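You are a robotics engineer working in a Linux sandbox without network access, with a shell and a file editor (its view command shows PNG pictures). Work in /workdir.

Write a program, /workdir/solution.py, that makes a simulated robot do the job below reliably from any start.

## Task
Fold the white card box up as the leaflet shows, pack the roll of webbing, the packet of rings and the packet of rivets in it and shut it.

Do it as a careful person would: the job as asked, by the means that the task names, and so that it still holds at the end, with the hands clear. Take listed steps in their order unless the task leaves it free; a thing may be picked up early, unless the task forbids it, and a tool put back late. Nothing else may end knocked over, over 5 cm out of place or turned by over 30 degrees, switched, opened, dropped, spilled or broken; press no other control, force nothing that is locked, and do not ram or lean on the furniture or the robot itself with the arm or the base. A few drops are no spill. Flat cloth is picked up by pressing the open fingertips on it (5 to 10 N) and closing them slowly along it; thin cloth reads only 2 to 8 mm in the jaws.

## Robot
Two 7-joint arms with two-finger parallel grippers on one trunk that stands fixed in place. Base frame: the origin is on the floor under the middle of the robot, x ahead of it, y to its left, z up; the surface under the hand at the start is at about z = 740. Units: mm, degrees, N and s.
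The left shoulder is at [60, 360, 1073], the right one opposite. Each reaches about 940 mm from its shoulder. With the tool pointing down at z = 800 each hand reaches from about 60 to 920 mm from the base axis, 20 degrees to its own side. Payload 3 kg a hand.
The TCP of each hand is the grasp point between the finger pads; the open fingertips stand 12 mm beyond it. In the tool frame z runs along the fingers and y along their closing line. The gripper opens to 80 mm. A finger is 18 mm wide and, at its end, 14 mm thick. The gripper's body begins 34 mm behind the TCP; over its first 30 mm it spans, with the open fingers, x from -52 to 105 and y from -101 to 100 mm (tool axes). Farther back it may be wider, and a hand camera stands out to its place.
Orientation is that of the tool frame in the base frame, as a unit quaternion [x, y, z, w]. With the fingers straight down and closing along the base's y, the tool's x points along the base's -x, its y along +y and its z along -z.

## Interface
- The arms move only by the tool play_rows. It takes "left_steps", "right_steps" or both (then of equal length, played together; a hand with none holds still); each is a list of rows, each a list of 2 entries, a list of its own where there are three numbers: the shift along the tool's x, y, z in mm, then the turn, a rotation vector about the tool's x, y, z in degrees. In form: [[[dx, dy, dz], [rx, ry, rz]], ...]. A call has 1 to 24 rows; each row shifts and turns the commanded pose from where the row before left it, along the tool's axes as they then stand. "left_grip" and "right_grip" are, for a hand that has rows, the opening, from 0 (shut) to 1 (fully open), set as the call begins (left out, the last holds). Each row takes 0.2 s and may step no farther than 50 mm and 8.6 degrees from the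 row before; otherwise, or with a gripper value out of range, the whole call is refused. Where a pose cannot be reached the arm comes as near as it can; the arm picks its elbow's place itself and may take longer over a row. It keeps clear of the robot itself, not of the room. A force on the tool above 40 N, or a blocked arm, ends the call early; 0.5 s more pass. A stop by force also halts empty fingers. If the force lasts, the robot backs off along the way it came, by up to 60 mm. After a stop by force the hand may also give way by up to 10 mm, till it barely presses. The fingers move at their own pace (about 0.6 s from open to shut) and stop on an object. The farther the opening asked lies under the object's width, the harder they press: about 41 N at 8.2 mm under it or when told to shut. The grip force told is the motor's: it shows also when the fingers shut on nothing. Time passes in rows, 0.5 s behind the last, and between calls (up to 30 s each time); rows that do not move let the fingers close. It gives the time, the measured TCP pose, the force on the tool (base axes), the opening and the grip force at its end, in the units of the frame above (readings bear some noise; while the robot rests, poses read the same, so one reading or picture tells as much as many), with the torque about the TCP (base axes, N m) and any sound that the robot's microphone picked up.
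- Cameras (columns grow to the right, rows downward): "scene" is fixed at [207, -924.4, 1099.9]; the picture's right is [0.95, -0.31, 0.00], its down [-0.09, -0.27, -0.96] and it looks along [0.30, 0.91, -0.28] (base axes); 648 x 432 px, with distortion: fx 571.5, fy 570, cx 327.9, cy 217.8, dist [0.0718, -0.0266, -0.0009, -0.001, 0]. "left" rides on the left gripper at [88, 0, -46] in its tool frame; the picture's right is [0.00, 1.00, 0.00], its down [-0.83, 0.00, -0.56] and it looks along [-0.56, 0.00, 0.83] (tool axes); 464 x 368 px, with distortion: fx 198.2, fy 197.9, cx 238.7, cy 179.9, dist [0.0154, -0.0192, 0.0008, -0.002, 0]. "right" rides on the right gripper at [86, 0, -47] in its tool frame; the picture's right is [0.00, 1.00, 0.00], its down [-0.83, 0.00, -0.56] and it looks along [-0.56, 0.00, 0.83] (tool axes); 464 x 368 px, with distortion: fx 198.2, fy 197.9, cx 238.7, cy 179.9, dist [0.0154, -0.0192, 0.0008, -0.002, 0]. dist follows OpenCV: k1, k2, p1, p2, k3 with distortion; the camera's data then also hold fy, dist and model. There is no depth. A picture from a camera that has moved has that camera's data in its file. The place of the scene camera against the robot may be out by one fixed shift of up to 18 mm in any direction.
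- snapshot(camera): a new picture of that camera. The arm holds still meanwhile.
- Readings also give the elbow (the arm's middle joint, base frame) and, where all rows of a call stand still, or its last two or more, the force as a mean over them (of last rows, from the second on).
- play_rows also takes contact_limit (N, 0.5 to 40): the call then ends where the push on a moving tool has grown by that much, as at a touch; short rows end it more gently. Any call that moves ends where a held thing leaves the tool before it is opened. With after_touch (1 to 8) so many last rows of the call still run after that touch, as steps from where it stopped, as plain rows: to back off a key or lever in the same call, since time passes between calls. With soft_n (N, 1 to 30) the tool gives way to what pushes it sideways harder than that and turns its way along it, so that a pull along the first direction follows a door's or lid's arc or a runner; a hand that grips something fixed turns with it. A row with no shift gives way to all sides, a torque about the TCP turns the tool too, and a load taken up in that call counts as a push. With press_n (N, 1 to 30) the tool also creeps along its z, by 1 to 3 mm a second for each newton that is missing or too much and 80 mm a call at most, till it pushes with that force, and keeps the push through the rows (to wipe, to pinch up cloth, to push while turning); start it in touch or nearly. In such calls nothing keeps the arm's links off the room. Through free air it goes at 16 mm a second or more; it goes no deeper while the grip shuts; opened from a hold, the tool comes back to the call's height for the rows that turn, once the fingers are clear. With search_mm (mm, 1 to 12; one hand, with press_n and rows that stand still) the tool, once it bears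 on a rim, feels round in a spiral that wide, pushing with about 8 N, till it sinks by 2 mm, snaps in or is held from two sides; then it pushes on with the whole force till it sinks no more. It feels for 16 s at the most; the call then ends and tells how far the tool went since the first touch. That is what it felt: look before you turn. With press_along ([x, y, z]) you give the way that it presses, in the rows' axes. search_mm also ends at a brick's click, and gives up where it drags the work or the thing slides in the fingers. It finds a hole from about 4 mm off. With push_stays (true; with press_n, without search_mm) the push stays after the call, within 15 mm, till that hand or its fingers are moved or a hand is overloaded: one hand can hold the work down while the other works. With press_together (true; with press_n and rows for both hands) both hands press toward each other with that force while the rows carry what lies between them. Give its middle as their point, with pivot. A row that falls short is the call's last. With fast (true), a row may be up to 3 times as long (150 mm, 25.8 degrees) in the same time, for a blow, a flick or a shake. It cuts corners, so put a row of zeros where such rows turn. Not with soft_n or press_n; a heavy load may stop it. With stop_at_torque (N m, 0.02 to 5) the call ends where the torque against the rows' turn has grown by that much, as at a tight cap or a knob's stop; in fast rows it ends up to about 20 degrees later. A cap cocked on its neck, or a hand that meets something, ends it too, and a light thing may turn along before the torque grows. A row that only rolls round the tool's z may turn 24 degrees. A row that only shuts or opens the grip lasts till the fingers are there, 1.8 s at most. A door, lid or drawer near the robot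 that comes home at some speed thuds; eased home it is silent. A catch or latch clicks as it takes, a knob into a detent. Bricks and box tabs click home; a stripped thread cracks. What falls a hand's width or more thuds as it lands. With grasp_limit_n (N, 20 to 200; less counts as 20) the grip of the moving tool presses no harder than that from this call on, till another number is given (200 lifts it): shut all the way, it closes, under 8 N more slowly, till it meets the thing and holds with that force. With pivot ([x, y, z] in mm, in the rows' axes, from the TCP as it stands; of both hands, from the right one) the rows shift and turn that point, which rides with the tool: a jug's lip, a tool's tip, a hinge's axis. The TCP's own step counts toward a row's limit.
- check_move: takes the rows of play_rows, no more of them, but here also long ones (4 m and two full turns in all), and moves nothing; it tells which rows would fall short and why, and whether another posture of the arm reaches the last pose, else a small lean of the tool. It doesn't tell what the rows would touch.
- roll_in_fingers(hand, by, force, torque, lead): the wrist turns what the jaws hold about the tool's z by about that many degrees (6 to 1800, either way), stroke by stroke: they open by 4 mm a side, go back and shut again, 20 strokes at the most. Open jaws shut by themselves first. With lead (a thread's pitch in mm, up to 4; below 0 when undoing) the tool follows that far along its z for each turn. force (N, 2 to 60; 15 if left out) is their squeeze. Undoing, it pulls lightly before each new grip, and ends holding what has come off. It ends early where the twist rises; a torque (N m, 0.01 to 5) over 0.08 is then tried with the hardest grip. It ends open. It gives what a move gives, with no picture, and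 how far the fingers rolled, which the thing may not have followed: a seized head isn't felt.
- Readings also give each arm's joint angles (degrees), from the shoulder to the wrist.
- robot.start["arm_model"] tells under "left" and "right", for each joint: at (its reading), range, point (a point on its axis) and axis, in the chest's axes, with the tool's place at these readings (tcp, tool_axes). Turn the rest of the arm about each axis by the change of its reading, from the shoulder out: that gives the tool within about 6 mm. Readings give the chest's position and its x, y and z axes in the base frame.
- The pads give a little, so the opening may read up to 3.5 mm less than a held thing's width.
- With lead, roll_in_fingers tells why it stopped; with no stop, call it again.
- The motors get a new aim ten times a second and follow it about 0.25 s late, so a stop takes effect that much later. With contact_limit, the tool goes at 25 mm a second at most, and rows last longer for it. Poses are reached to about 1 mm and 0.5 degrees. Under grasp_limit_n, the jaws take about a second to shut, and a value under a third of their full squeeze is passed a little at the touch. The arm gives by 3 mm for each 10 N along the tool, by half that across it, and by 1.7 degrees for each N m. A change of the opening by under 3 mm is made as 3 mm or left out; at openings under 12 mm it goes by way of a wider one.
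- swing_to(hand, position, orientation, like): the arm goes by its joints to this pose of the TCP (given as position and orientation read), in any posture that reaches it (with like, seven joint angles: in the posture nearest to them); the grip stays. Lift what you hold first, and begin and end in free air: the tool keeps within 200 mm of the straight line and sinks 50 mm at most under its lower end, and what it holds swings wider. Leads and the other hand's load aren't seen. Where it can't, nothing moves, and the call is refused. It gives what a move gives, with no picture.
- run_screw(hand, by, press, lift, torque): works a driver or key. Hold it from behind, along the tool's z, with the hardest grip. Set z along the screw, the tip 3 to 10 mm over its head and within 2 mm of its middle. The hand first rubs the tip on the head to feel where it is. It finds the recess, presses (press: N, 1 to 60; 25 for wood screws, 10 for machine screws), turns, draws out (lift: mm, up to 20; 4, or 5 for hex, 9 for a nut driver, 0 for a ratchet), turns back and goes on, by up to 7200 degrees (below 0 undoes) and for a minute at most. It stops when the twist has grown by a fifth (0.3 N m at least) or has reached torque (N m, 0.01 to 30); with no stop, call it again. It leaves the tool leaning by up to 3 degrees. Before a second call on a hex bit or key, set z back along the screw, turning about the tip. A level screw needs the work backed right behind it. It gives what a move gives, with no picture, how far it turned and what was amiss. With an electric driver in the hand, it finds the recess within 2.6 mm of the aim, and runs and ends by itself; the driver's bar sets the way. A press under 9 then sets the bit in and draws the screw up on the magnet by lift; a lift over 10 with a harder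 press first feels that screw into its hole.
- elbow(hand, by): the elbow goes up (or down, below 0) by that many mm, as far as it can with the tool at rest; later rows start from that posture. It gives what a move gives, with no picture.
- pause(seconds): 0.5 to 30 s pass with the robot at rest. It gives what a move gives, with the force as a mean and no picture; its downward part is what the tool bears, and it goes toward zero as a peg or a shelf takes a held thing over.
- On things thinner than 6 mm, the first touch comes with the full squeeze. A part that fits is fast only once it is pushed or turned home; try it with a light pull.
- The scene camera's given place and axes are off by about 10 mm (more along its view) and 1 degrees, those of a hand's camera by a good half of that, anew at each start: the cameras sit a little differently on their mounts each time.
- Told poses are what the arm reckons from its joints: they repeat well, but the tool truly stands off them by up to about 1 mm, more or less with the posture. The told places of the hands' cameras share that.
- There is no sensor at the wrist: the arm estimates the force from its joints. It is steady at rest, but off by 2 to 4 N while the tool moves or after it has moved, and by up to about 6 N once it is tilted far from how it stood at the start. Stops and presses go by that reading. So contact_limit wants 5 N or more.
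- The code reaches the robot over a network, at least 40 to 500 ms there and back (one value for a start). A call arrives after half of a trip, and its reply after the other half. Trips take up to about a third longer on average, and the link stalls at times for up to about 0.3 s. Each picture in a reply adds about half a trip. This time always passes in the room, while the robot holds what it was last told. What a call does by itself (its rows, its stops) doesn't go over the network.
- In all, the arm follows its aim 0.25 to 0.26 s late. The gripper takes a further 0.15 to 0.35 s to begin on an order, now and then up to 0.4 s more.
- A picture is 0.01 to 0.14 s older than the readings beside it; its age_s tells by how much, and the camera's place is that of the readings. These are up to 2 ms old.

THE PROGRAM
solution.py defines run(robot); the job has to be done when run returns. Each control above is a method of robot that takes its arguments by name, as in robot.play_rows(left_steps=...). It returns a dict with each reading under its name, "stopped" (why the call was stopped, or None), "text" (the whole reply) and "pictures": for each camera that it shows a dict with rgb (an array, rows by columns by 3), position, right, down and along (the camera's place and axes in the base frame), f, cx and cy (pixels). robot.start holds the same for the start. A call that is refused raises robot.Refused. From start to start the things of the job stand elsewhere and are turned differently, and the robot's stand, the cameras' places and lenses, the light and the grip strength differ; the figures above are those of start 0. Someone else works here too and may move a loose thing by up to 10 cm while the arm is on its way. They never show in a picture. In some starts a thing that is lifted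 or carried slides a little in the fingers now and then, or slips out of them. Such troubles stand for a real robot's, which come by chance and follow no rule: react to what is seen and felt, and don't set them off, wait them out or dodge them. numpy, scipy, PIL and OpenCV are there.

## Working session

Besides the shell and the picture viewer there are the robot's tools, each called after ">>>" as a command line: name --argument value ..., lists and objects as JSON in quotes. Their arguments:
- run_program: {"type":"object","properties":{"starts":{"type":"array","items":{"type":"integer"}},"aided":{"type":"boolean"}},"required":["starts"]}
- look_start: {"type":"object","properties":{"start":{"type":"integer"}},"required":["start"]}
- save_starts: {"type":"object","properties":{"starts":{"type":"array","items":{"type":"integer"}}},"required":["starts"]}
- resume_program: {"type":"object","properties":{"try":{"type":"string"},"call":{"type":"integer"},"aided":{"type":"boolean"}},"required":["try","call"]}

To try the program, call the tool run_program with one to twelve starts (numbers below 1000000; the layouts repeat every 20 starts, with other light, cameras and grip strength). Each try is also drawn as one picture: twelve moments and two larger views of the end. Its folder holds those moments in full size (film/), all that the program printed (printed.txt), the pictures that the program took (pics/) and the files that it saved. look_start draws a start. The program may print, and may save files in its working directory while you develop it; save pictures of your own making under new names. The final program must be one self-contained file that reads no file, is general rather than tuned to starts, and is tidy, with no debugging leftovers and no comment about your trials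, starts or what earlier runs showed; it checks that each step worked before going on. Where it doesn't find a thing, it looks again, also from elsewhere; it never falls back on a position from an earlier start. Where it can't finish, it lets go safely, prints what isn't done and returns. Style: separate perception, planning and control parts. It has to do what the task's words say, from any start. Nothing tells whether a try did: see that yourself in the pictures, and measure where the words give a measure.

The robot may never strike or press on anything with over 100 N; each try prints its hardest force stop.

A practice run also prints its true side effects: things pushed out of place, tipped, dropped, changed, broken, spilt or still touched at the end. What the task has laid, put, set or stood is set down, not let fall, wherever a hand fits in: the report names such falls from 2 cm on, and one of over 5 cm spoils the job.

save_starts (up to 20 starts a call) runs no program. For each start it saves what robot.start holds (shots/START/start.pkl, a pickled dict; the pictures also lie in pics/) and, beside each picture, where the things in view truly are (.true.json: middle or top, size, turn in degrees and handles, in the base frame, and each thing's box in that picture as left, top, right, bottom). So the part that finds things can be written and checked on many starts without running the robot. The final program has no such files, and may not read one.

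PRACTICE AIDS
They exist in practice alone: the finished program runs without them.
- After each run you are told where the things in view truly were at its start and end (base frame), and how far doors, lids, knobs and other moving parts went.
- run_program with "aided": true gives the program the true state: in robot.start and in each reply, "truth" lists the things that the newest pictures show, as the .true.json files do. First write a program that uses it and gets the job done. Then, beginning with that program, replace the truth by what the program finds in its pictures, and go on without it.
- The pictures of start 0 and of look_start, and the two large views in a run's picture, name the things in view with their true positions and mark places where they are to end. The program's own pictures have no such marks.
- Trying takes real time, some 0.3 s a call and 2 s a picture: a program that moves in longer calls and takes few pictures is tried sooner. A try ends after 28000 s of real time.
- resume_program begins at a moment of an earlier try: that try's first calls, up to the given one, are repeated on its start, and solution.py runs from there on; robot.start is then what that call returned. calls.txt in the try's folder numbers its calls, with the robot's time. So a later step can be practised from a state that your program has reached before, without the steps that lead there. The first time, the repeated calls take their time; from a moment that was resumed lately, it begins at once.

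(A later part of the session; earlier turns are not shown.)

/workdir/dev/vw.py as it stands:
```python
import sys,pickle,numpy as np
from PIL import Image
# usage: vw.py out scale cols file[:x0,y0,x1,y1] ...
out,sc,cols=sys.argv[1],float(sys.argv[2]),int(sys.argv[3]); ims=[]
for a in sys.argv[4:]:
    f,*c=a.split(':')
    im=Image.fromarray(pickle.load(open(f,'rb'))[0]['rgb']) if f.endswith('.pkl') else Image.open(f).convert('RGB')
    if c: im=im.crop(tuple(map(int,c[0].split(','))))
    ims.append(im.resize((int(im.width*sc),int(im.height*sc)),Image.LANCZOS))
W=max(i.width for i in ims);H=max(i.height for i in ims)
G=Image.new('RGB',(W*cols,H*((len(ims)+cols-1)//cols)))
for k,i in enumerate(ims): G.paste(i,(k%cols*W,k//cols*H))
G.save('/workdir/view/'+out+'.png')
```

View /workdir/view/s105.png

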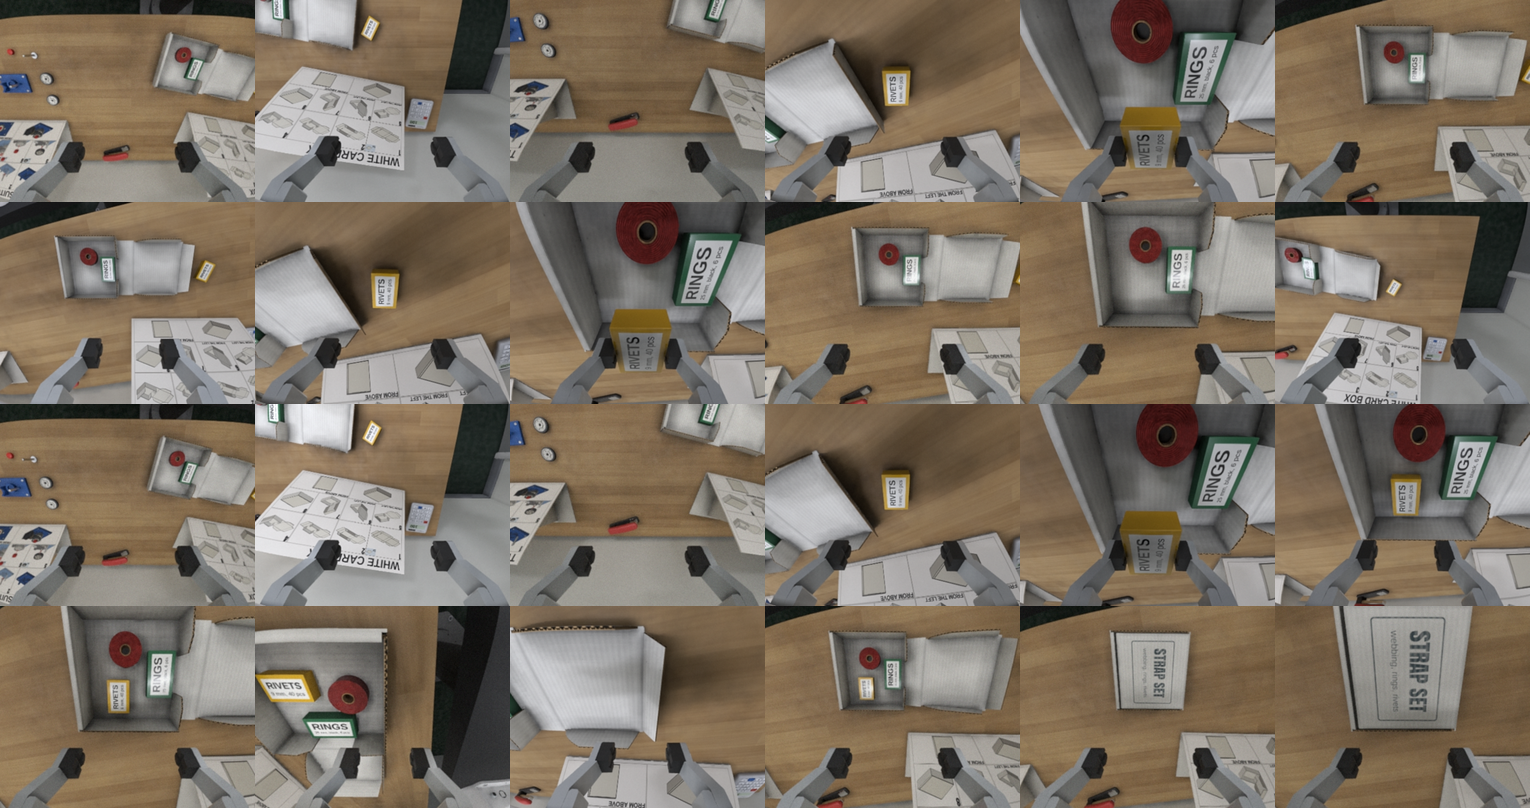

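>>> run_program --starts '[110,111,112,113,114,115,116,117,118,119]'

```text
start 110: the program ran to its end; ended at 1170 s after 505 calls; force stops 1, the hardest at 40 N; side effects: none; picture: runs/109_start110/film.png
truly, at the start (base frame, mm): white card box middle [459.0, -1.0, 741.0], turned -14.0 degrees; roll of webbing middle [361.0, -244.0, 750.0], turned 73.0 degrees; white card box inside top [460.0, 1.0, 743.0], turned -14.0 degrees; packet of rings middle [588.0, -314.0, 750.0], turned 98.0 degrees; packet of rivets middle [395.0, 379.0, 750.0], turned 104.0 degrees; white card box right lid wing middle [618.0, 189.0, 741.0], turned to 0.0 degrees (shut 90.0, open 0.0); white card box lid middle [513.0, 212.0, 741.0], turned to 0.0 degrees (shut 90.0, open 0.0); white card box lid flap middle [539.0, 311.0, 741.0], turned to 0.0 degrees (shut 90.0, open 0.0); white card box right front ear middle [545.0, -139.0, 741.0], turned to -0.0 degrees (shut 90.0, open 0.0); white card box back wall middle [487.0, 108.0, 741.0], turned to -0.0 degrees (shut 90.0, open 0.0); white card box right back ear middle [600.0, 79.0, 741.0], turned to 0.0 degrees (shut 90.0, open 0.0); white card box inner wall middle [417.0, -165.0, 741.0], turned to -0.0 degrees (shut 90.0, open 0.0); white card box left lid wing middle [411.0, 241.0, 741.0], turned to 0.0 degrees (shut 90.0, open 0.0); white card box wall top middle [424.0, -137.0, 741.0], turned to -0.0 degrees (shut 90.0, open 0.0); white card box front wall middle [431.0, -109.0, 741.0], turned to -0.0 degrees (shut 90.0, open 0.0); white card box left back ear middle [373.0, 137.0, 741.0], turned to 0.0 degrees (shut 90.0, open 0.0)
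truly, at the end (base frame, mm): white card box middle [457.0, -105.0, 741.0], turned -6.0 degrees; white card box inside top [457.0, -103.0, 743.0], turned -6.0 degrees; packet of rings middle [464.0, -54.0, 753.0], turned -6.0 degrees; packet of rivets middle [490.0, -131.0, 753.0], turned 173.0 degrees; white card box wall top middle [448.0, -188.0, 793.0], turned to 82.1 degrees (shut 90.0, open 0.0); white card box front wall middle [447.0, -191.0, 767.0], turned to 89.5 degrees (shut 90.0, open 0.0); white card box inner wall middle [448.0, -184.0, 768.0], turned to 97.1 degrees (shut 90.0, open 0.0); white card box lid flap middle [449.0, -181.0, 765.0], turned to 87.8 degrees (shut 90.0, open 0.0); white card box lid middle [457.0, -100.0, 789.0], turned to 92.4 degrees (shut 90.0, open 0.0); white card box right side middle [548.0, -115.0, 767.0], turned to 89.5 degrees (shut 90.0, open 0.0); white card box right lid wing middle [544.0, -112.0, 769.0], turned to 88.0 degrees (shut 90.0, open 0.0); white card box left lid wing middle [370.0, -93.0, 769.0], turned to 88.0 degrees (shut 90.0, open 0.0); white card box left side middle [366.0, -95.0, 767.0], turned to 89.7 degrees (shut 90.0, open 0.0); white card box right back ear middle [529.0, -29.0, 767.0], turned to 89.6 degrees (shut 90.0, open 0.0); white card box back wall middle [466.0, -19.0, 767.0], turned to 89.9 degrees (shut 90.0, open 0.0); suitcase wheel middle [450.0, -695.0, 746.0], turned -90.0 degrees
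truly, parts that move: white card box right lid wing turns from 90 (shut) to 0 (open) degrees: 0 at the start, 0 to 163.1 on the way, 88 at the end; white card box lid turns from 90 (shut) to 0 (open) degrees: 0 at the start, -0.7 to 92.4 on the way, 92.4 at the end; white card box lid flap turns from 90 (shut) to 0 (open) degrees: 0 at the start, 0 to 145 on the way, 87.8 at the end; white card box right front ear turns from 90 (shut) to 0 (open) degrees: -0 at the start, -47.5 to 163.5 on the way, 89.6 at the end; white card box back wall turns from 90 (shut) to 0 (open) degrees: -0 at the start, -0.4 to 90.5 on the way, 89.9 at the end; white card box right back ear turns from 90 (shut) to 0 (open) degrees: 0 at the start, -54.5 to 162.9 on the way, 89.6 at the end; white card box inner wall turns from 90 (shut) to 0 (open) degrees: -0 at the start, -0 to 129.1 on the way, 97.1 at the end; white card box left lid wing turns from 90 (shut) to 0 (open) degrees: 0 at the start, 0 to 164.8 on the way, 88 at the end
packing the roll of webbing: the box seems to have moved
The box is folded, packed and shut.

start 111: the program ran to its end; ended at 1203 s after 501 calls; force stops 1, the hardest at 40 N; side effects: none; picture: runs/109_start111/film.png
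truly, at the start (base frame, mm): white card box middle [478.0, -83.0, 741.0], turned 19.0 degrees; roll of webbing middle [444.0, -419.0, 750.0], turned 7.0 degrees; white card box inside top [477.0, -81.0, 743.0], turned 19.0 degrees; packet of rings middle [584.0, -396.0, 750.0], turned -68.0 degrees; packet of rivets middle [591.0, 401.0, 750.0], turned 33.0 degrees; white card box back wall middle [441.0, 23.0, 741.0], turned to -0.0 degrees (shut 90.0, open 0.0); white card box right back ear middle [552.0, 61.0, 741.0], turned to 0.0 degrees (shut 90.0, open 0.0); white card box lid middle [406.0, 124.0, 741.0], turned to 0.0 degrees (shut 90.0, open 0.0); white card box right lid wing middle [506.0, 162.0, 741.0], turned to 0.0 degrees (shut 90.0, open 0.0); white card box right side middle [588.0, -45.0, 741.0], turned to 0.0 degrees (shut 90.0, open 0.0); white card box left back ear middle [330.0, -16.0, 741.0], turned to 0.0 degrees (shut 90.0, open 0.0); white card box left lid wing middle [304.0, 93.0, 741.0], turned to 0.0 degrees (shut 90.0, open 0.0); white card box lid flap middle [372.0, 221.0, 741.0], turned to 0.0 degrees (shut 90.0, open 0.0); white card box left side middle [367.0, -121.0, 741.0], turned to 0.0 degrees (shut 90.0, open 0.0); leaflet middle [767.0, 61.0, 873.0], turned -92.0 degrees; white card box inner wall middle [533.0, -243.0, 741.0], turned to -0.0 degrees (shut 90.0, open 0.0)
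truly, at the end (base frame, mm): white card box middle [462.0, -106.0, 741.0], turned -7.0 degrees; packet of rings middle [469.0, -55.0, 753.0], turned 173.0 degrees; packet of rivets middle [498.0, -134.0, 753.0], turned -7.0 degrees; white card box wall top middle [451.0, -189.0, 793.0], turned to 83.5 degrees (shut 90.0, open 0.0); white card box front wall middle [451.0, -192.0, 767.0], turned to 89.5 degrees (shut 90.0, open 0.0); white card box inner wall middle [452.0, -185.0, 768.0], turned to 95.6 degrees (shut 90.0, open 0.0); white card box lid flap middle [452.0, -181.0, 772.0], turned to 87.3 degrees (shut 90.0, open 0.0); white card box lid middle [463.0, -99.0, 793.0], turned to 92.4 degrees (shut 90.0, open 0.0); white card box right lid wing middle [548.0, -113.0, 773.0], turned to 92.5 degrees (shut 90.0, open 0.0); white card box right side middle [553.0, -118.0, 767.0], turned to 89.6 degrees (shut 90.0, open 0.0); white card box left lid wing middle [375.0, -92.0, 773.0], turned to 88.0 degrees (shut 90.0, open 0.0); white card box left side middle [371.0, -95.0, 767.0], turned to 89.8 degrees (shut 90.0, open 0.0); suitcase wheel middle [500.0, -645.0, 746.0], turned -90.0 degrees; suitcase wheel middle [595.0, -645.0, 746.0], turned -90.0 degrees; axle pin middle [410.0, -670.0, 766.0], turned -90.0 degrees; white card box right back ear middle [535.0, -31.0, 767.0], turned to 89.4 degrees (shut 90.0, open 0.0)
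truly, parts that move: white card box back wall turns from 90 (shut) to 0 (open) degrees: -0 at the start, -0.2 to 90.5 on the way, 87.5 at the end; white card box right back ear turns from 90 (shut) to 0 (open) degrees: 0 at the start, -53.5 to 164 on the way, 89.4 at the end; white card box lid turns from 90 (shut) to 0 (open) degrees: 0 at the start, -0.6 to 92.4 on the way, 92.4 at the end; white card box right lid wing turns from 90 (shut) to 0 (open) degrees: 0 at the start, 0 to 167.8 on the way, 92.5 at the end; white card box right side turns from 90 (shut) to 0 (open) degrees: 0 at the start, 0 to 153.2 on the way, 89.6 at the end; white card box left back ear turns from 90 (shut) to 0 (open) degrees: 0 at the start, -54.3 to 165.2 on the way, 89.8 at the end; white card box left lid wing turns from 90 (shut) to 0 (open) degrees: 0 at the start, 0 to 163.8 on the way, 88 at the end; white card box lid flap turns from 90 (shut) to 0 (open) degrees: 0 at the start, 0 to 145.6 on the way, 87.3 at the end
The box is folded, packed and shut.

start 112: the program ran to its end; ended at 1176 s after 560 calls; force stops 0; side effects: none; picture: runs/109_start112/film.png
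truly, at the start (base frame, mm): white card box middle [486.0, -74.0, 741.0], turned 26.0 degrees; roll of webbing middle [670.0, -333.0, 750.0], turned 132.0 degrees; white card box inside top [485.0, -72.0, 743.0], turned 26.0 degrees; packet of rings middle [516.0, -487.0, 750.0], turned 0.0 degrees; packet of rivets middle [563.0, 258.0, 750.0], turned 65.0 degrees; white card box left front ear middle [431.0, -226.0, 741.0], turned to -0.0 degrees (shut 90.0, open 0.0); white card box right back ear middle [541.0, 78.0, 741.0], turned to 0.0 degrees (shut 90.0, open 0.0); white card box inner wall middle [561.0, -226.0, 741.0], turned to -0.0 degrees (shut 90.0, open 0.0); white card box wall top middle [549.0, -200.0, 741.0], turned to -0.0 degrees (shut 90.0, open 0.0); white card box front wall middle [536.0, -174.0, 741.0], turned to -0.0 degrees (shut 90.0, open 0.0); white card box right side middle [591.0, -22.0, 741.0], turned to -0.0 degrees (shut 90.0, open 0.0); white card box right lid wing middle [483.0, 173.0, 741.0], turned to 0.0 degrees (shut 90.0, open 0.0); leaflet middle [880.0, -39.0, 873.0], turned -85.0 degrees; white card box left side middle [381.0, -126.0, 741.0], turned to 0.0 degrees (shut 90.0, open 0.0); white card box back wall middle [436.0, 27.0, 741.0], turned to -0.0 degrees (shut 90.0, open 0.0); white card box right front ear middle [641.0, -122.0, 741.0], turned to -0.0 degrees (shut 90.0, open 0.0)
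truly, at the end (base frame, mm): white card box middle [495.0, -103.0, 741.0], turned -13.0 degrees; packet of rings middle [506.0, -53.0, 753.0], turned -13.0 degrees; packet of rivets middle [527.0, -134.0, 753.0], turned 167.0 degrees; white card box wall top middle [477.0, -184.0, 793.0], turned to 84.8 degrees (shut 90.0, open 0.0); white card box front wall middle [476.0, -187.0, 767.0], turned to 89.5 degrees (shut 90.0, open 0.0); white card box inner wall middle [477.0, -181.0, 768.0], turned to 94.4 degrees (shut 90.0, open 0.0); white card box lid flap middle [478.0, -176.0, 769.0], turned to 86.6 degrees (shut 90.0, open 0.0); white card box lid middle [497.0, -96.0, 791.0], turned to 93.1 degrees (shut 90.0, open 0.0); white card box right lid wing middle [580.0, -118.0, 772.0], turned to 93.5 degrees (shut 90.0, open 0.0); white card box right side middle [584.0, -123.0, 767.0], turned to 89.5 degrees (shut 90.0, open 0.0); white card box left lid wing middle [413.0, -80.0, 772.0], turned to 94.9 degrees (shut 90.0, open 0.0); white card box left side middle [406.0, -83.0, 767.0], turned to 89.5 degrees (shut 90.0, open 0.0); white card box right back ear middle [575.0, -35.0, 767.0], turned to 89.4 degrees (shut 90.0, open 0.0); white card box back wall middle [514.0, -17.0, 767.0], turned to 87.6 degrees (shut 90.0, open 0.0); white card box left back ear middle [452.0, -7.0, 767.0], turned to 89.4 degrees (shut 90.0, open 0.0); suitcase wheel middle [550.0, -745.0, 746.0], turned -90.0 degrees
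truly, parts that move: white card box left front ear turns from 90 (shut) to 0 (open) degrees: -0 at the start, -46.8 to 165.5 on the way, 89.6 at the end; white card box right back ear turns from 90 (shut) to 0 (open) degrees: 0 at the start, -52.9 to 164 on the way, 89.4 at the end; white card box inner wall turns from 90 (shut) to 0 (open) degrees: -0 at the start, -0 to 124.8 on the way, 94.4 at the end; white card box wall top turns from 90 (shut) to 0 (open) degrees: -0 at the start, -0.4 to 86.3 on the way, 84.8 at the end; white card box front wall turns from 90 (shut) to 0 (open) degrees: -0 at the start, -0.1 to 90.6 on the way, 89.5 at the end; white card box right side turns from 90 (shut) to 0 (open) degrees: -0 at the start, -0 to 153.1 on the way, 89.5 at the end; white card box right lid wing turns from 90 (shut) to 0 (open) degrees: 0 at the start, 0 to 168.3 on the way, 93.5 at the end; white card box left side turns from 90 (shut) to 0 (open) degrees: 0 at the start, 0 to 153.5 on the way, 89.5 at the end
packing the roll of webbing: the box seems to have moved
packing the packet of rings: the fingers came down on something beside the packet of rings
The box is folded, packed and shut.

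start 113: the program ran to its end; ended at 1224 s after 528 calls; force stops 0; side effects: none; picture: runs/109_start113/film.png
truly, at the start (base frame, mm): white card box middle [481.0, -237.0, 741.0], turned 11.0 degrees; roll of webbing middle [401.0, -491.0, 750.0], turned 87.0 degrees; white card box inside top [481.0, -235.0, 743.0], turned 11.0 degrees; packet of rings middle [605.0, -533.0, 750.0], turned 63.0 degrees; packet of rivets middle [580.0, 285.0, 750.0], turned 132.0 degrees; white card box right lid wing middle [545.0, 2.0, 741.0], turned to 0.0 degrees (shut 90.0, open 0.0); white card box lid middle [441.0, -21.0, 741.0], turned to 0.0 degrees (shut 90.0, open 0.0); white card box lid flap middle [422.0, 80.0, 741.0], turned to 0.0 degrees (shut 90.0, open 0.0); white card box right back ear middle [576.0, -105.0, 741.0], turned to 0.0 degrees (shut 90.0, open 0.0); white card box back wall middle [460.0, -126.0, 741.0], turned to -0.0 degrees (shut 90.0, open 0.0); white card box left lid wing middle [335.0, -37.0, 741.0], turned to 0.0 degrees (shut 90.0, open 0.0); white card box inner wall middle [512.0, -403.0, 741.0], turned to -0.0 degrees (shut 90.0, open 0.0); white card box wall top middle [507.0, -375.0, 741.0], turned to -0.0 degrees (shut 90.0, open 0.0); white card box front wall middle [501.0, -347.0, 741.0], turned to -0.0 degrees (shut 90.0, open 0.0); white card box left front ear middle [386.0, -368.0, 741.0], turned to -0.0 degrees (shut 90.0, open 0.0); white card box left back ear middle [345.0, -148.0, 741.0], turned to 0.0 degrees (shut 90.0, open 0.0)
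truly, at the end (base frame, mm): white card box middle [470.0, -107.0, 741.0], turned -12.0 degrees; packet of rings middle [484.0, -56.0, 753.0], turned -12.0 degrees; packet of rivets middle [501.0, -137.0, 753.0], turned 168.0 degrees; white card box wall top middle [453.0, -189.0, 793.0], turned to 82.9 degrees (shut 90.0, open 0.0); white card box front wall middle [452.0, -192.0, 767.0], turned to 89.5 degrees (shut 90.0, open 0.0); white card box inner wall middle [454.0, -185.0, 768.0], turned to 96.3 degrees (shut 90.0, open 0.0); white card box lid flap middle [455.0, -181.0, 771.0], turned to 87.1 degrees (shut 90.0, open 0.0); white card box lid middle [472.0, -100.0, 792.0], turned to 92.6 degrees (shut 90.0, open 0.0); white card box right lid wing middle [555.0, -122.0, 773.0], turned to 94.6 degrees (shut 90.0, open 0.0); white card box right side middle [560.0, -127.0, 767.0], turned to 89.5 degrees (shut 90.0, open 0.0); white card box left lid wing middle [388.0, -86.0, 773.0], turned to 95.1 degrees (shut 90.0, open 0.0); white card box left side middle [381.0, -88.0, 767.0], turned to 89.6 degrees (shut 90.0, open 0.0); white card box right back ear middle [550.0, -39.0, 767.0], turned to 89.4 degrees (shut 90.0, open 0.0); white card box back wall middle [489.0, -22.0, 767.0], turned to 87.5 degrees (shut 90.0, open 0.0); white card box left back ear middle [426.0, -12.0, 767.0], turned to 89.4 degrees (shut 90.0, open 0.0); leaflet middle [800.0, -132.0, 873.0], turned -91.0 degrees
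truly, parts that move: white card box right lid wing turns from 90 (shut) to 0 (open) degrees: 0 at the start, 0 to 168.3 on the way, 94.6 at the end; white card box lid turns from 90 (shut) to 0 (open) degrees: 0 at the start, -0.6 to 92.6 on the way, 92.6 at the end; white card box lid flap turns from 90 (shut) to 0 (open) degrees: 0 at the start, 0 to 145.1 on the way, 87.1 at the end; white card box right back ear turns from 90 (shut) to 0 (open) degrees: 0 at the start, -53.3 to 164.1 on the way, 89.4 at the end; white card box back wall turns from 90 (shut) to 0 (open) degrees: -0 at the start, -0.1 to 90.5 on the way, 87.5 at the end; white card box left lid wing turns from 90 (shut) to 0 (open) degrees: 0 at the start, 0 to 168.7 on the way, 95.1 at the end; white card box inner wall turns from 90 (shut) to 0 (open) degrees: -0 at the start, -0 to 125.4 on the way, 96.3 at the end; white card box wall top turns from 90 (shut) to 0 (open) degrees: -0 at the start, -0.5 to 84.6 on the way, 82.9 at the end
The box is folded, packed and shut.

start 114: the program ran to its end; ended at 1194 s after 550 calls; force stops 2, the hardest at 40 N; side effects: none; picture: runs/109_start114/film.png
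truly, at the start (base frame, mm): white card box middle [443.0, -92.0, 741.0], turned -13.0 degrees; roll of webbing middle [371.0, -347.0, 750.0], turned -65.0 degrees; white card box inside top [444.0, -90.0, 743.0], turned -13.0 degrees; packet of rings middle [647.0, -286.0, 750.0], turned 109.0 degrees; packet of rivets middle [654.0, 347.0, 750.0], turned -61.0 degrees; white card box inner wall middle [406.0, -257.0, 741.0], turned to -0.0 degrees (shut 90.0, open 0.0); white card box wall top middle [412.0, -230.0, 741.0], turned to -0.0 degrees (shut 90.0, open 0.0); white card box front wall middle [418.0, -201.0, 741.0], turned to -0.0 degrees (shut 90.0, open 0.0); white card box right front ear middle [532.0, -228.0, 741.0], turned to -0.0 degrees (shut 90.0, open 0.0); leaflet middle [781.0, 27.0, 873.0], turned -90.0 degrees; white card box left front ear middle [304.0, -176.0, 741.0], turned to -0.0 degrees (shut 90.0, open 0.0); white card box right lid wing middle [597.0, 101.0, 741.0], turned to 0.0 degrees (shut 90.0, open 0.0); white card box right side middle [557.0, -118.0, 741.0], turned to 0.0 degrees (shut 90.0, open 0.0); white card box lid middle [492.0, 122.0, 741.0], turned to 0.0 degrees (shut 90.0, open 0.0); white card box right back ear middle [582.0, -9.0, 741.0], turned to 0.0 degrees (shut 90.0, open 0.0); white card box lid flap middle [514.0, 222.0, 741.0], turned to 0.0 degrees (shut 90.0, open 0.0)
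truly, at the end (base frame, mm): white card box middle [440.0, -110.0, 741.0], turned -12.0 degrees; white card box inside top [440.0, -108.0, 743.0], turned -12.0 degrees; packet of rings middle [453.0, -60.0, 753.0], turned -12.0 degrees; packet of rivets middle [472.0, -140.0, 753.0], turned -12.0 degrees; white card box wall top middle [423.0, -191.0, 793.0], turned to 83.4 degrees (shut 90.0, open 0.0); white card box front wall middle [422.0, -195.0, 767.0], turned to 89.5 degrees (shut 90.0, open 0.0); white card box inner wall middle [423.0, -188.0, 768.0], turned to 95.8 degrees (shut 90.0, open 0.0); white card box lid flap middle [424.0, -183.0, 772.0], turned to 87.4 degrees (shut 90.0, open 0.0); white card box right lid wing middle [525.0, -124.0, 773.0], turned to 93.8 degrees (shut 90.0, open 0.0); white card box right side middle [530.0, -129.0, 767.0], turned to 89.5 degrees (shut 90.0, open 0.0); white card box lid middle [442.0, -103.0, 793.0], turned to 92.3 degrees (shut 90.0, open 0.0); white card box left lid wing middle [357.0, -88.0, 773.0], turned to 92.8 degrees (shut 90.0, open 0.0); white card box left side middle [350.0, -91.0, 767.0], turned to 89.7 degrees (shut 90.0, open 0.0); suitcase wheel middle [500.0, -645.0, 746.0], turned -90.0 degrees; suitcase wheel middle [595.0, -645.0, 746.0], turned -90.0 degrees; white card box right back ear middle [519.0, -41.0, 767.0], turned to 89.4 degrees (shut 90.0, open 0.0)
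truly, parts that move: white card box inner wall turns from 90 (shut) to 0 (open) degrees: -0 at the start, -0 to 132.6 on the way, 95.8 at the end; white card box wall top turns from 90 (shut) to 0 (open) degrees: -0 at the start, -0.5 to 85.5 on the way, 83.4 at the end; white card box front wall turns from 90 (shut) to 0 (open) degrees: -0 at the start, -0.1 to 90.6 on the way, 89.5 at the end; white card box right front ear turns from 90 (shut) to 0 (open) degrees: -0 at the start, -46.4 to 163.1 on the way, 89.6 at the end; white card box left front ear turns from 90 (shut) to 0 (open) degrees: -0 at the start, -55.6 to 163.2 on the way, 89.6 at the end; white card box right lid wing turns from 90 (shut) to 0 (open) degrees: 0 at the start, 0 to 167.9 on the way, 93.8 at the end; white card box right side turns from 90 (shut) to 0 (open) degrees: 0 at the start, 0 to 153.1 on the way, 89.5 at the end; white card box lid turns from 90 (shut) to 0 (open) degrees: 0 at the start, -0.6 to 92.3 on the way, 92.3 at the end
folding the near side: stopped in row 2 (right hand): the force on the tool passed its limit at 40 N (the readings are from after the stop); the commanded pose is now the measured one
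The box is folded, packed and shut.

start 115: the program ran to its end; ended at 1095 s after 523 calls; force stops 1, the hardest at 40 N; side effects: none; picture: runs/109_start115/film.png
truly, at the start (base frame, mm): white card box middle [533.0, -4.0, 741.0], turned 160.0 degrees; roll of webbing middle [356.0, -403.0, 750.0], turned -54.0 degrees; white card box inside top [533.0, -6.0, 743.0], turned 160.0 degrees; packet of rings middle [664.0, -359.0, 750.0], turned 77.0 degrees; packet of rivets middle [402.0, 214.0, 750.0], turned 110.0 degrees; white card box right front ear middle [462.0, 142.0, 741.0], turned to -0.0 degrees (shut 90.0, open 0.0); white card box right side middle [423.0, 36.0, 741.0], turned to 0.0 degrees (shut 90.0, open 0.0); white card box front wall middle [572.0, 101.0, 741.0], turned to -0.0 degrees (shut 90.0, open 0.0); white card box wall top middle [582.0, 129.0, 741.0], turned to -0.0 degrees (shut 90.0, open 0.0); white card box inner wall middle [592.0, 155.0, 741.0], turned to -0.0 degrees (shut 90.0, open 0.0); white card box right back ear middle [385.0, -69.0, 741.0], turned to 0.0 degrees (shut 90.0, open 0.0); white card box back wall middle [495.0, -109.0, 741.0], turned to -0.0 degrees (shut 90.0, open 0.0); white card box left front ear middle [682.0, 61.0, 741.0], turned to -0.0 degrees (shut 90.0, open 0.0); white card box left side middle [643.0, -44.0, 741.0], turned to 0.0 degrees (shut 90.0, open 0.0); white card box lid middle [458.0, -210.0, 741.0], turned to 0.0 degrees (shut 90.0, open 0.0); white card box lid flap middle [423.0, -306.0, 741.0], turned to 0.0 degrees (shut 90.0, open 0.0)
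truly, at the end (base frame, mm): white card box wall top middle [459.0, 189.0, 793.0], turned to 79.6 degrees (shut 90.0, open 0.0); white card box front wall middle [458.0, 192.0, 767.0], turned to 89.5 degrees (shut 90.0, open 0.0); white card box lid flap middle [461.0, 181.0, 773.0], turned to 87.8 degrees (shut 90.0, open 0.0); white card box inner wall middle [460.0, 185.0, 769.0], turned to 99.5 degrees (shut 90.0, open 0.0); white card box lid middle [478.0, 100.0, 793.0], turned to 91.8 degrees (shut 90.0, open 0.0); white card box left lid wing middle [561.0, 122.0, 774.0], turned to 93.8 degrees (shut 90.0, open 0.0); white card box left side middle [566.0, 126.0, 767.0], turned to 89.5 degrees (shut 90.0, open 0.0); white card box right lid wing middle [393.0, 86.0, 774.0], turned to 94.5 degrees (shut 90.0, open 0.0); white card box right side middle [386.0, 88.0, 767.0], turned to 89.5 degrees (shut 90.0, open 0.0); white card box back wall middle [494.0, 22.0, 767.0], turned to 87.5 degrees (shut 90.0, open 0.0); suitcase wheel middle [550.0, -695.0, 746.0], turned -90.0 degrees; axle pin middle [460.0, -720.0, 766.0], turned -90.0 degrees; suitcase wheel middle [645.0, -695.0, 746.0], turned -90.0 degrees
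truly, parts that move: white card box right front ear turns from 90 (shut) to 0 (open) degrees: -0 at the start, -46.8 to 167.2 on the way, 89.6 at the end; white card box right side turns from 90 (shut) to 0 (open) degrees: 0 at the start, 0 to 153.4 on the way, 89.5 at the end; white card box front wall turns from 90 (shut) to 0 (open) degrees: -0 at the start, -0.1 to 90.5 on the way, 89.5 at the end; white card box wall top turns from 90 (shut) to 0 (open) degrees: -0 at the start, -0.5 to 82 on the way, 79.6 at the end; white card box inner wall turns from 90 (shut) to 0 (open) degrees: -0 at the start, -0 to 131.3 on the way, 99.5 at the end; white card box right back ear turns from 90 (shut) to 0 (open) degrees: 0 at the start, -54.2 to 166.7 on the way, 90 at the end; white card box back wall turns from 90 (shut) to 0 (open) degrees: -0 at the start, -0.1 to 90.5 on the way, 87.5 at the end; white card box left front ear turns from 90 (shut) to 0 (open) degrees: -0 at the start, -46.9 to 164.1 on the way, 89.6 at the end
packing the roll of webbing: the fingers missed the roll of webbing
The box is folded, packed and shut.

start 116: the program ran to its end; ended at 1218 s after 604 calls; force stops 3, the hardest at 40 N; side effects: none; picture: runs/109_start116/film.png
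truly, at the start (base frame, mm): white card box middle [429.0, -54.0, 741.0], turned -14.0 degrees; roll of webbing middle [289.0, -289.0, 750.0], turned 170.0 degrees; white card box inside top [429.0, -52.0, 743.0], turned -14.0 degrees; packet of rings middle [438.0, -355.0, 750.0], turned 63.0 degrees; packet of rivets middle [504.0, 378.0, 750.0], turned -41.0 degrees; white card box inner wall middle [387.0, -218.0, 741.0], turned to -0.0 degrees (shut 90.0, open 0.0); white card box wall top middle [394.0, -190.0, 741.0], turned to -0.0 degrees (shut 90.0, open 0.0); leaflet middle [751.0, 107.0, 873.0], turned -77.0 degrees; white card box right front ear middle [514.0, -192.0, 741.0], turned to -0.0 degrees (shut 90.0, open 0.0); white card box front wall middle [401.0, -162.0, 741.0], turned to -0.0 degrees (shut 90.0, open 0.0); white card box right lid wing middle [588.0, 135.0, 741.0], turned to 0.0 degrees (shut 90.0, open 0.0); white card box left front ear middle [288.0, -134.0, 741.0], turned to -0.0 degrees (shut 90.0, open 0.0); white card box lid flap middle [509.0, 258.0, 741.0], turned to 0.0 degrees (shut 90.0, open 0.0); white card box right side middle [543.0, -83.0, 741.0], turned to 0.0 degrees (shut 90.0, open 0.0); white card box lid middle [484.0, 159.0, 741.0], turned to 0.0 degrees (shut 90.0, open 0.0); white card box right back ear middle [570.0, 25.0, 741.0], turned to 0.0 degrees (shut 90.0, open 0.0)
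truly, at the end (base frame, mm): white card box middle [416.0, -112.0, 741.0], turned -5.0 degrees; white card box inside top [416.0, -111.0, 743.0], turned -5.0 degrees; packet of rings middle [420.0, -58.0, 753.0], turned -5.0 degrees; packet of rivets middle [452.0, -136.0, 753.0], turned -6.0 degrees; white card box wall top middle [408.0, -196.0, 793.0], turned to 86.2 degrees (shut 90.0, open 0.0); white card box front wall middle [408.0, -199.0, 767.0], turned to 89.4 degrees (shut 90.0, open 0.0); white card box inner wall middle [408.0, -192.0, 768.0], turned to 93.0 degrees (shut 90.0, open 0.0); white card box lid flap middle [409.0, -188.0, 765.0], turned to 86.8 degrees (shut 90.0, open 0.0); white card box right side middle [507.0, -121.0, 767.0], turned to 89.5 degrees (shut 90.0, open 0.0); white card box right lid wing middle [501.0, -117.0, 769.0], turned to 93.6 degrees (shut 90.0, open 0.0); white card box lid middle [416.0, -107.0, 789.0], turned to 93.2 degrees (shut 90.0, open 0.0); white card box left lid wing middle [329.0, -101.0, 769.0], turned to 88.0 degrees (shut 90.0, open 0.0); white card box left side middle [324.0, -104.0, 767.0], turned to 89.6 degrees (shut 90.0, open 0.0); suitcase wheel middle [450.0, -645.0, 746.0], turned -90.0 degrees; suitcase wheel middle [545.0, -645.0, 746.0], turned -90.0 degrees; white card box right back ear middle [486.0, -35.0, 767.0], turned to 89.5 degrees (shut 90.0, open 0.0)
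truly, parts that move: white card box inner wall turns from 90 (shut) to 0 (open) degrees: -0 at the start, -0 to 128.9 on the way, 93 at the end; white card box wall top turns from 90 (shut) to 0 (open) degrees: -0 at the start, -0.6 to 87.5 on the way, 86.2 at the end; white card box right front ear turns from 90 (shut) to 0 (open) degrees: -0 at the start, -46.8 to 166 on the way, 89.6 at the end; white card box front wall turns from 90 (shut) to 0 (open) degrees: -0 at the start, -0.1 to 90.6 on the way, 89.4 at the end; white card box right lid wing turns from 90 (shut) to 0 (open) degrees: 0 at the start, 0 to 169.6 on the way, 93.6 at the end; white card box left front ear turns from 90 (shut) to 0 (open) degrees: -0 at the start, -56.8 to 164.1 on the way, 89.6 at the end; white card box lid flap turns from 90 (shut) to 0 (open) degrees: 0 at the start, 0 to 144.8 on the way, 86.8 at the end; white card box right side turns from 90 (shut) to 0 (open) degrees: 0 at the start, 0 to 153.1 on the way, 89.5 at the end
folding the near side: stopped in row 2 (right hand): the force on the tool passed its limit at 40 N (the readings are from after the stop); the commanded pose is now the measured one
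folding the near side: stopped in row 2 (right hand): the force on the tool passed its limit at 40 N (the readings are from after the stop); the commanded pose is now the measured one
The box is folded, packed and shut.

start 117: the program ran to its end; ended at 1234 s after 498 calls; force stops 0; side effects: none; picture: runs/109_start117/film.png
truly, at the start (base frame, mm): white card box middle [567.0, 87.0, 741.0], turned 20.0 degrees; roll of webbing middle [618.0, -357.0, 750.0], turned -73.0 degrees; white card box inside top [566.0, 89.0, 743.0], turned 20.0 degrees; packet of rings middle [523.0, -222.0, 750.0], turned -58.0 degrees; packet of rivets middle [713.0, 370.0, 750.0], turned 100.0 degrees; white card box inner wall middle [625.0, -72.0, 741.0], turned to -0.0 degrees (shut 90.0, open 0.0); white card box wall top middle [615.0, -45.0, 741.0], turned to -0.0 degrees (shut 90.0, open 0.0); white card box left front ear middle [496.0, -59.0, 741.0], turned to -0.0 degrees (shut 90.0, open 0.0); white card box front wall middle [605.0, -18.0, 741.0], turned to -0.0 degrees (shut 90.0, open 0.0); white card box right lid wing middle [590.0, 333.0, 741.0], turned to 0.0 degrees (shut 90.0, open 0.0); white card box lid middle [491.0, 293.0, 741.0], turned to 0.0 degrees (shut 90.0, open 0.0); white card box back wall middle [528.0, 193.0, 741.0], turned to -0.0 degrees (shut 90.0, open 0.0); white card box right back ear middle [638.0, 233.0, 741.0], turned to 0.0 degrees (shut 90.0, open 0.0); white card box right front ear middle [715.0, 22.0, 741.0], turned to -0.0 degrees (shut 90.0, open 0.0); white card box left side middle [457.0, 47.0, 741.0], turned to 0.0 degrees (shut 90.0, open 0.0); white card box lid flap middle [455.0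, 389.0, 741.0], turned to 0.0 degrees (shut 90.0, open 0.0)
truly, at the end (base frame, mm): white card box middle [495.0, -105.0, 741.0], turned -12.0 degrees; packet of rings middle [505.0, -56.0, 753.0], turned -12.0 degrees; packet of rivets middle [529.0, -136.0, 753.0], turned 167.0 degrees; white card box wall top middle [477.0, -187.0, 793.0], turned to 85.5 degrees (shut 90.0, open 0.0); white card box front wall middle [477.0, -190.0, 767.0], turned to 89.5 degrees (shut 90.0, open 0.0); white card box inner wall middle [478.0, -183.0, 768.0], turned to 93.7 degrees (shut 90.0, open 0.0); white card box lid flap middle [479.0, -179.0, 772.0], turned to 87.4 degrees (shut 90.0, open 0.0); suitcase wheel middle [550.0, -545.0, 746.0], turned -90.0 degrees; axle pin middle [460.0, -570.0, 766.0], turned -90.0 degrees; white card box lid middle [496.0, -98.0, 793.0], turned to 92.3 degrees (shut 90.0, open 0.0); white card box right lid wing middle [579.0, -120.0, 773.0], turned to 95.5 degrees (shut 90.0, open 0.0); white card box right side middle [585.0, -125.0, 767.0], turned to 89.5 degrees (shut 90.0, open 0.0); suitcase wheel middle [645.0, -545.0, 746.0], turned -90.0 degrees; white card box left lid wing middle [412.0, -84.0, 773.0], turned to 93.6 degrees (shut 90.0, open 0.0); white card box left side middle [405.0, -86.0, 767.0], turned to 89.5 degrees (shut 90.0, open 0.0); white card box right back ear middle [574.0, -37.0, 767.0], turned to 89.4 degrees (shut 90.0, open 0.0)
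truly, parts that move: white card box inner wall turns from 90 (shut) to 0 (open) degrees: -0 at the start, -0 to 128.1 on the way, 93.7 at the end; white card box wall top turns from 90 (shut) to 0 (open) degrees: -0 at the start, -0.4 to 86.8 on the way, 85.5 at the end; white card box left front ear turns from 90 (shut) to 0 (open) degrees: -0 at the start, -47 to 164.9 on the way, 89.6 at the end; white card box front wall turns from 90 (shut) to 0 (open) degrees: -0 at the start, -0.1 to 90.6 on the way, 89.5 at the end; white card box right lid wing turns from 90 (shut) to 0 (open) degrees: 0 at the start, 0 to 168.9 on the way, 95.5 at the end; white card box lid turns from 90 (shut) to 0 (open) degrees: 0 at the start, -0.6 to 92.3 on the way, 92.3 at the end; white card box back wall turns from 90 (shut) to 0 (open) degrees: -0 at the start, -0.2 to 90.5 on the way, 87.5 at the end; white card box right back ear turns from 90 (shut) to 0 (open) degrees: 0 at the start, -53.8 to 165.1 on the way, 89.4 at the end
moving the packet of rings aside: the fingers missed the packet of rings
The box is folded, packed and shut.

start 118: the program ran to its end; ended at 1170 s after 526 calls; force stops 0; side effects: none; picture: runs/109_start118/film.png
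truly, at the start (base frame, mm): white card box middle [443.0, -159.0, 741.0], turned 2.0 degrees; roll of webbing middle [356.0, -500.0, 750.0], turned -35.0 degrees; white card box inside top [443.0, -157.0, 743.0], turned 2.0 degrees; packet of rings middle [678.0, -362.0, 750.0], turned -160.0 degrees; packet of rivets middle [409.0, 236.0, 750.0], turned -166.0 degrees; white card box inner wall middle [450.0, -328.0, 741.0], turned to -0.0 degrees (shut 90.0, open 0.0); white card box right back ear middle [555.0, -42.0, 741.0], turned to 0.0 degrees (shut 90.0, open 0.0); white card box wall top middle [449.0, -300.0, 741.0], turned to -0.0 degrees (shut 90.0, open 0.0); white card box right lid wing middle [541.0, 68.0, 741.0], turned to 0.0 degrees (shut 90.0, open 0.0); white card box back wall middle [438.0, -46.0, 741.0], turned to -0.0 degrees (shut 90.0, open 0.0); white card box front wall middle [447.0, -271.0, 741.0], turned to -0.0 degrees (shut 90.0, open 0.0); leaflet middle [782.0, 10.0, 873.0], turned -89.0 degrees; white card box right side middle [560.0, -154.0, 741.0], turned to 0.0 degrees (shut 90.0, open 0.0); white card box left front ear middle [330.0, -276.0, 741.0], turned to -0.0 degrees (shut 90.0, open 0.0); white card box lid middle [434.0, 61.0, 741.0], turned to 0.0 degrees (shut 90.0, open 0.0); white card box right front ear middle [564.0, -266.0, 741.0], turned to -0.0 degrees (shut 90.0, open 0.0)
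truly, at the end (base frame, mm): white card box middle [439.0, -108.0, 741.0], turned -12.0 degrees; white card box inside top [440.0, -106.0, 743.0], turned -12.0 degrees; packet of rings middle [451.0, -58.0, 753.0], turned 168.0 degrees; packet of rivets middle [473.0, -138.0, 753.0], turned 168.0 degrees; white card box wall top middle [422.0, -190.0, 793.0], turned to 83.9 degrees (shut 90.0, open 0.0); white card box front wall middle [421.0, -193.0, 767.0], turned to 89.5 degrees (shut 90.0, open 0.0); white card box inner wall middle [423.0, -186.0, 768.0], turned to 95.3 degrees (shut 90.0, open 0.0); white card box lid flap middle [423.0, -181.0, 769.0], turned to 86.4 degrees (shut 90.0, open 0.0); white card box right side middle [529.0, -127.0, 767.0], turned to 89.6 degrees (shut 90.0, open 0.0); white card box right lid wing middle [524.0, -122.0, 771.0], turned to 93.8 degrees (shut 90.0, open 0.0); white card box lid middle [441.0, -101.0, 791.0], turned to 93.4 degrees (shut 90.0, open 0.0); white card box left lid wing middle [356.0, -86.0, 771.0], turned to 92.8 degrees (shut 90.0, open 0.0); white card box left side middle [350.0, -89.0, 767.0], turned to 89.6 degrees (shut 90.0, open 0.0); white card box right back ear middle [518.0, -40.0, 767.0], turned to 89.4 degrees (shut 90.0, open 0.0); white card box back wall middle [458.0, -22.0, 767.0], turned to 87.6 degrees (shut 90.0, open 0.0); white card box left back ear middle [395.0, -13.0, 767.0], turned to 89.4 degrees (shut 90.0, open 0.0)
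truly, parts that move: white card box inner wall turns from 90 (shut) to 0 (open) degrees: -0 at the start, -0 to 126 on the way, 95.3 at the end; white card box right back ear turns from 90 (shut) to 0 (open) degrees: 0 at the start, -53.6 to 164.8 on the way, 89.4 at the end; white card box wall top turns from 90 (shut) to 0 (open) degrees: -0 at the start, -0.5 to 86 on the way, 83.9 at the end; white card box right lid wing turns from 90 (shut) to 0 (open) degrees: 0 at the start, 0 to 167.2 on the way, 93.8 at the end; white card box back wall turns from 90 (shut) to 0 (open) degrees: -0 at the start, -0.1 to 90.5 on the way, 87.6 at the end; white card box front wall turns from 90 (shut) to 0 (open) degrees: -0 at the start, -0.1 to 90.5 on the way, 89.5 at the end; white card box right side turns from 90 (shut) to 0 (open) degrees: 0 at the start, 0 to 153.3 on the way, 89.6 at the end; white card box left front ear turns from 90 (shut) to 0 (open) degrees: -0 at the start, -46.1 to 163.7 on the way, 89.6 at the end
The box is folded, packed and shut.

start 119: the program ran to its end; ended at 1135 s after 520 calls; force stops 0; side effects: none; picture: runs/109_start119/film.png
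truly, at the start (base frame, mm): white card box middle [678.0, -32.0, 741.0], turned 24.0 degrees; roll of webbing middle [613.0, -278.0, 750.0], turned 178.0 degrees; white card box inside top [677.0, -31.0, 743.0], turned 24.0 degrees; packet of rings middle [662.0, -436.0, 750.0], turned -146.0 degrees; packet of rivets middle [634.0, 392.0, 750.0], turned -47.0 degrees; white card box lid middle [589.0, 168.0, 741.0], turned to -0.0 degrees (shut 90.0, open 0.0); white card box lid flap middle [548.0, 262.0, 741.0], turned to -0.0 degrees (shut 90.0, open 0.0); white card box right lid wing middle [685.0, 215.0, 741.0], turned to 0.0 degrees (shut 90.0, open 0.0); white card box back wall middle [632.0, 70.0, 741.0], turned to -0.0 degrees (shut 90.0, open 0.0); white card box left lid wing middle [490.0, 128.0, 741.0], turned to 0.0 degrees (shut 90.0, open 0.0); white card box right back ear middle [740.0, 117.0, 741.0], turned to 0.0 degrees (shut 90.0, open 0.0); white card box left front ear middle [616.0, -182.0, 741.0], turned to -0.0 degrees (shut 90.0, open 0.0); white card box left back ear middle [526.0, 23.0, 741.0], turned to 0.0 degrees (shut 90.0, open 0.0); white card box inner wall middle [746.0, -187.0, 741.0], turned to -0.0 degrees (shut 90.0, open 0.0); white card box left side middle [571.0, -80.0, 741.0], turned to 0.0 degrees (shut 90.0, open 0.0); white card box wall top middle [735.0, -161.0, 741.0], turned to -0.0 degrees (shut 90.0, open 0.0)
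truly, at the end (base frame, mm): white card box middle [586.0, -111.0, 741.0], turned -12.0 degrees; packet of rings middle [596.0, -59.0, 753.0], turned 168.0 degrees; packet of rivets middle [618.0, -142.0, 753.0], turned -12.0 degrees; white card box wall top middle [568.0, -193.0, 793.0], turned to 85.0 degrees (shut 90.0, open 0.0); white card box front wall middle [567.0, -196.0, 767.0], turned to 89.5 degrees (shut 90.0, open 0.0); white card box lid flap middle [570.0, -185.0, 772.0], turned to 87.5 degrees (shut 90.0, open 0.0); white card box lid middle [588.0, -104.0, 793.0], turned to 92.1 degrees (shut 90.0, open 0.0); white card box left lid wing middle [503.0, -89.0, 773.0], turned to 94.2 degrees (shut 90.0, open 0.0); white card box left side middle [497.0, -91.0, 767.0], turned to 89.7 degrees (shut 90.0, open 0.0); white card box right lid wing middle [670.0, -126.0, 773.0], turned to 94.6 degrees (shut 90.0, open 0.0); white card box right side middle [676.0, -131.0, 767.0], turned to 89.5 degrees (shut 90.0, open 0.0); white card box left back ear middle [542.0, -16.0, 767.0], turned to 89.4 degrees (shut 90.0, open 0.0); white card box back wall middle [605.0, -26.0, 767.0], turned to 87.5 degrees (shut 90.0, open 0.0); white card box right back ear middle [666.0, -43.0, 767.0], turned to 89.4 degrees (shut 90.0, open 0.0); axle pin middle [610.0, -720.0, 766.0], turned -90.0 degrees
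truly, parts that move: white card box lid turns from 90 (shut) to 0 (open) degrees: -0 at the start, -0.6 to 92.3 on the way, 92.1 at the end; white card box lid flap turns from 90 (shut) to 0 (open) degrees: -0 at the start, -0 to 145.6 on the way, 87.5 at the end; white card box right lid wing turns from 90 (shut) to 0 (open) degrees: 0 at the start, 0 to 170.1 on the way, 94.6 at the end; white card box back wall turns from 90 (shut) to 0 (open) degrees: -0 at the start, -0.3 to 90.5 on the way, 87.5 at the end; white card box left lid wing turns from 90 (shut) to 0 (open) degrees: 0 at the start, 0 to 170.2 on the way, 94.2 at the end; white card box right back ear turns from 90 (shut) to 0 (open) degrees: 0 at the start, -51.4 to 163.7 on the way, 89.4 at the end; white card box left front ear turns from 90 (shut) to 0 (open) degrees: -0 at the start, -47.2 to 165.2 on the way, 89.6 at the end; white card box left back ear turns from 90 (shut) to 0 (open) degrees: 0 at the start, -51.7 to 165.1 on the way, 89.4 at the end
The box is folded, packed and shut.
```

```bash
cd /workdir; L=""; E=""; for s in 110 111 112 113 114 115 116 117 118 119; do f=($(ls runs/109_start$s/pics/*.png)); n=${#f[@]}; L="$L ${f[$((n-5))]}"; E="$E ${f[$((n-1))]}"; done; python dev/vw.py packed 0.6 5 $L $E; ls view | head -100 | tr '\n' ' '
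```

```text
a.png b.png g.png l.png leaf.png left0.png left1.png packed.png right0.png right1.png s0.png s105.png scene0.png scene1.png shut.png 
```

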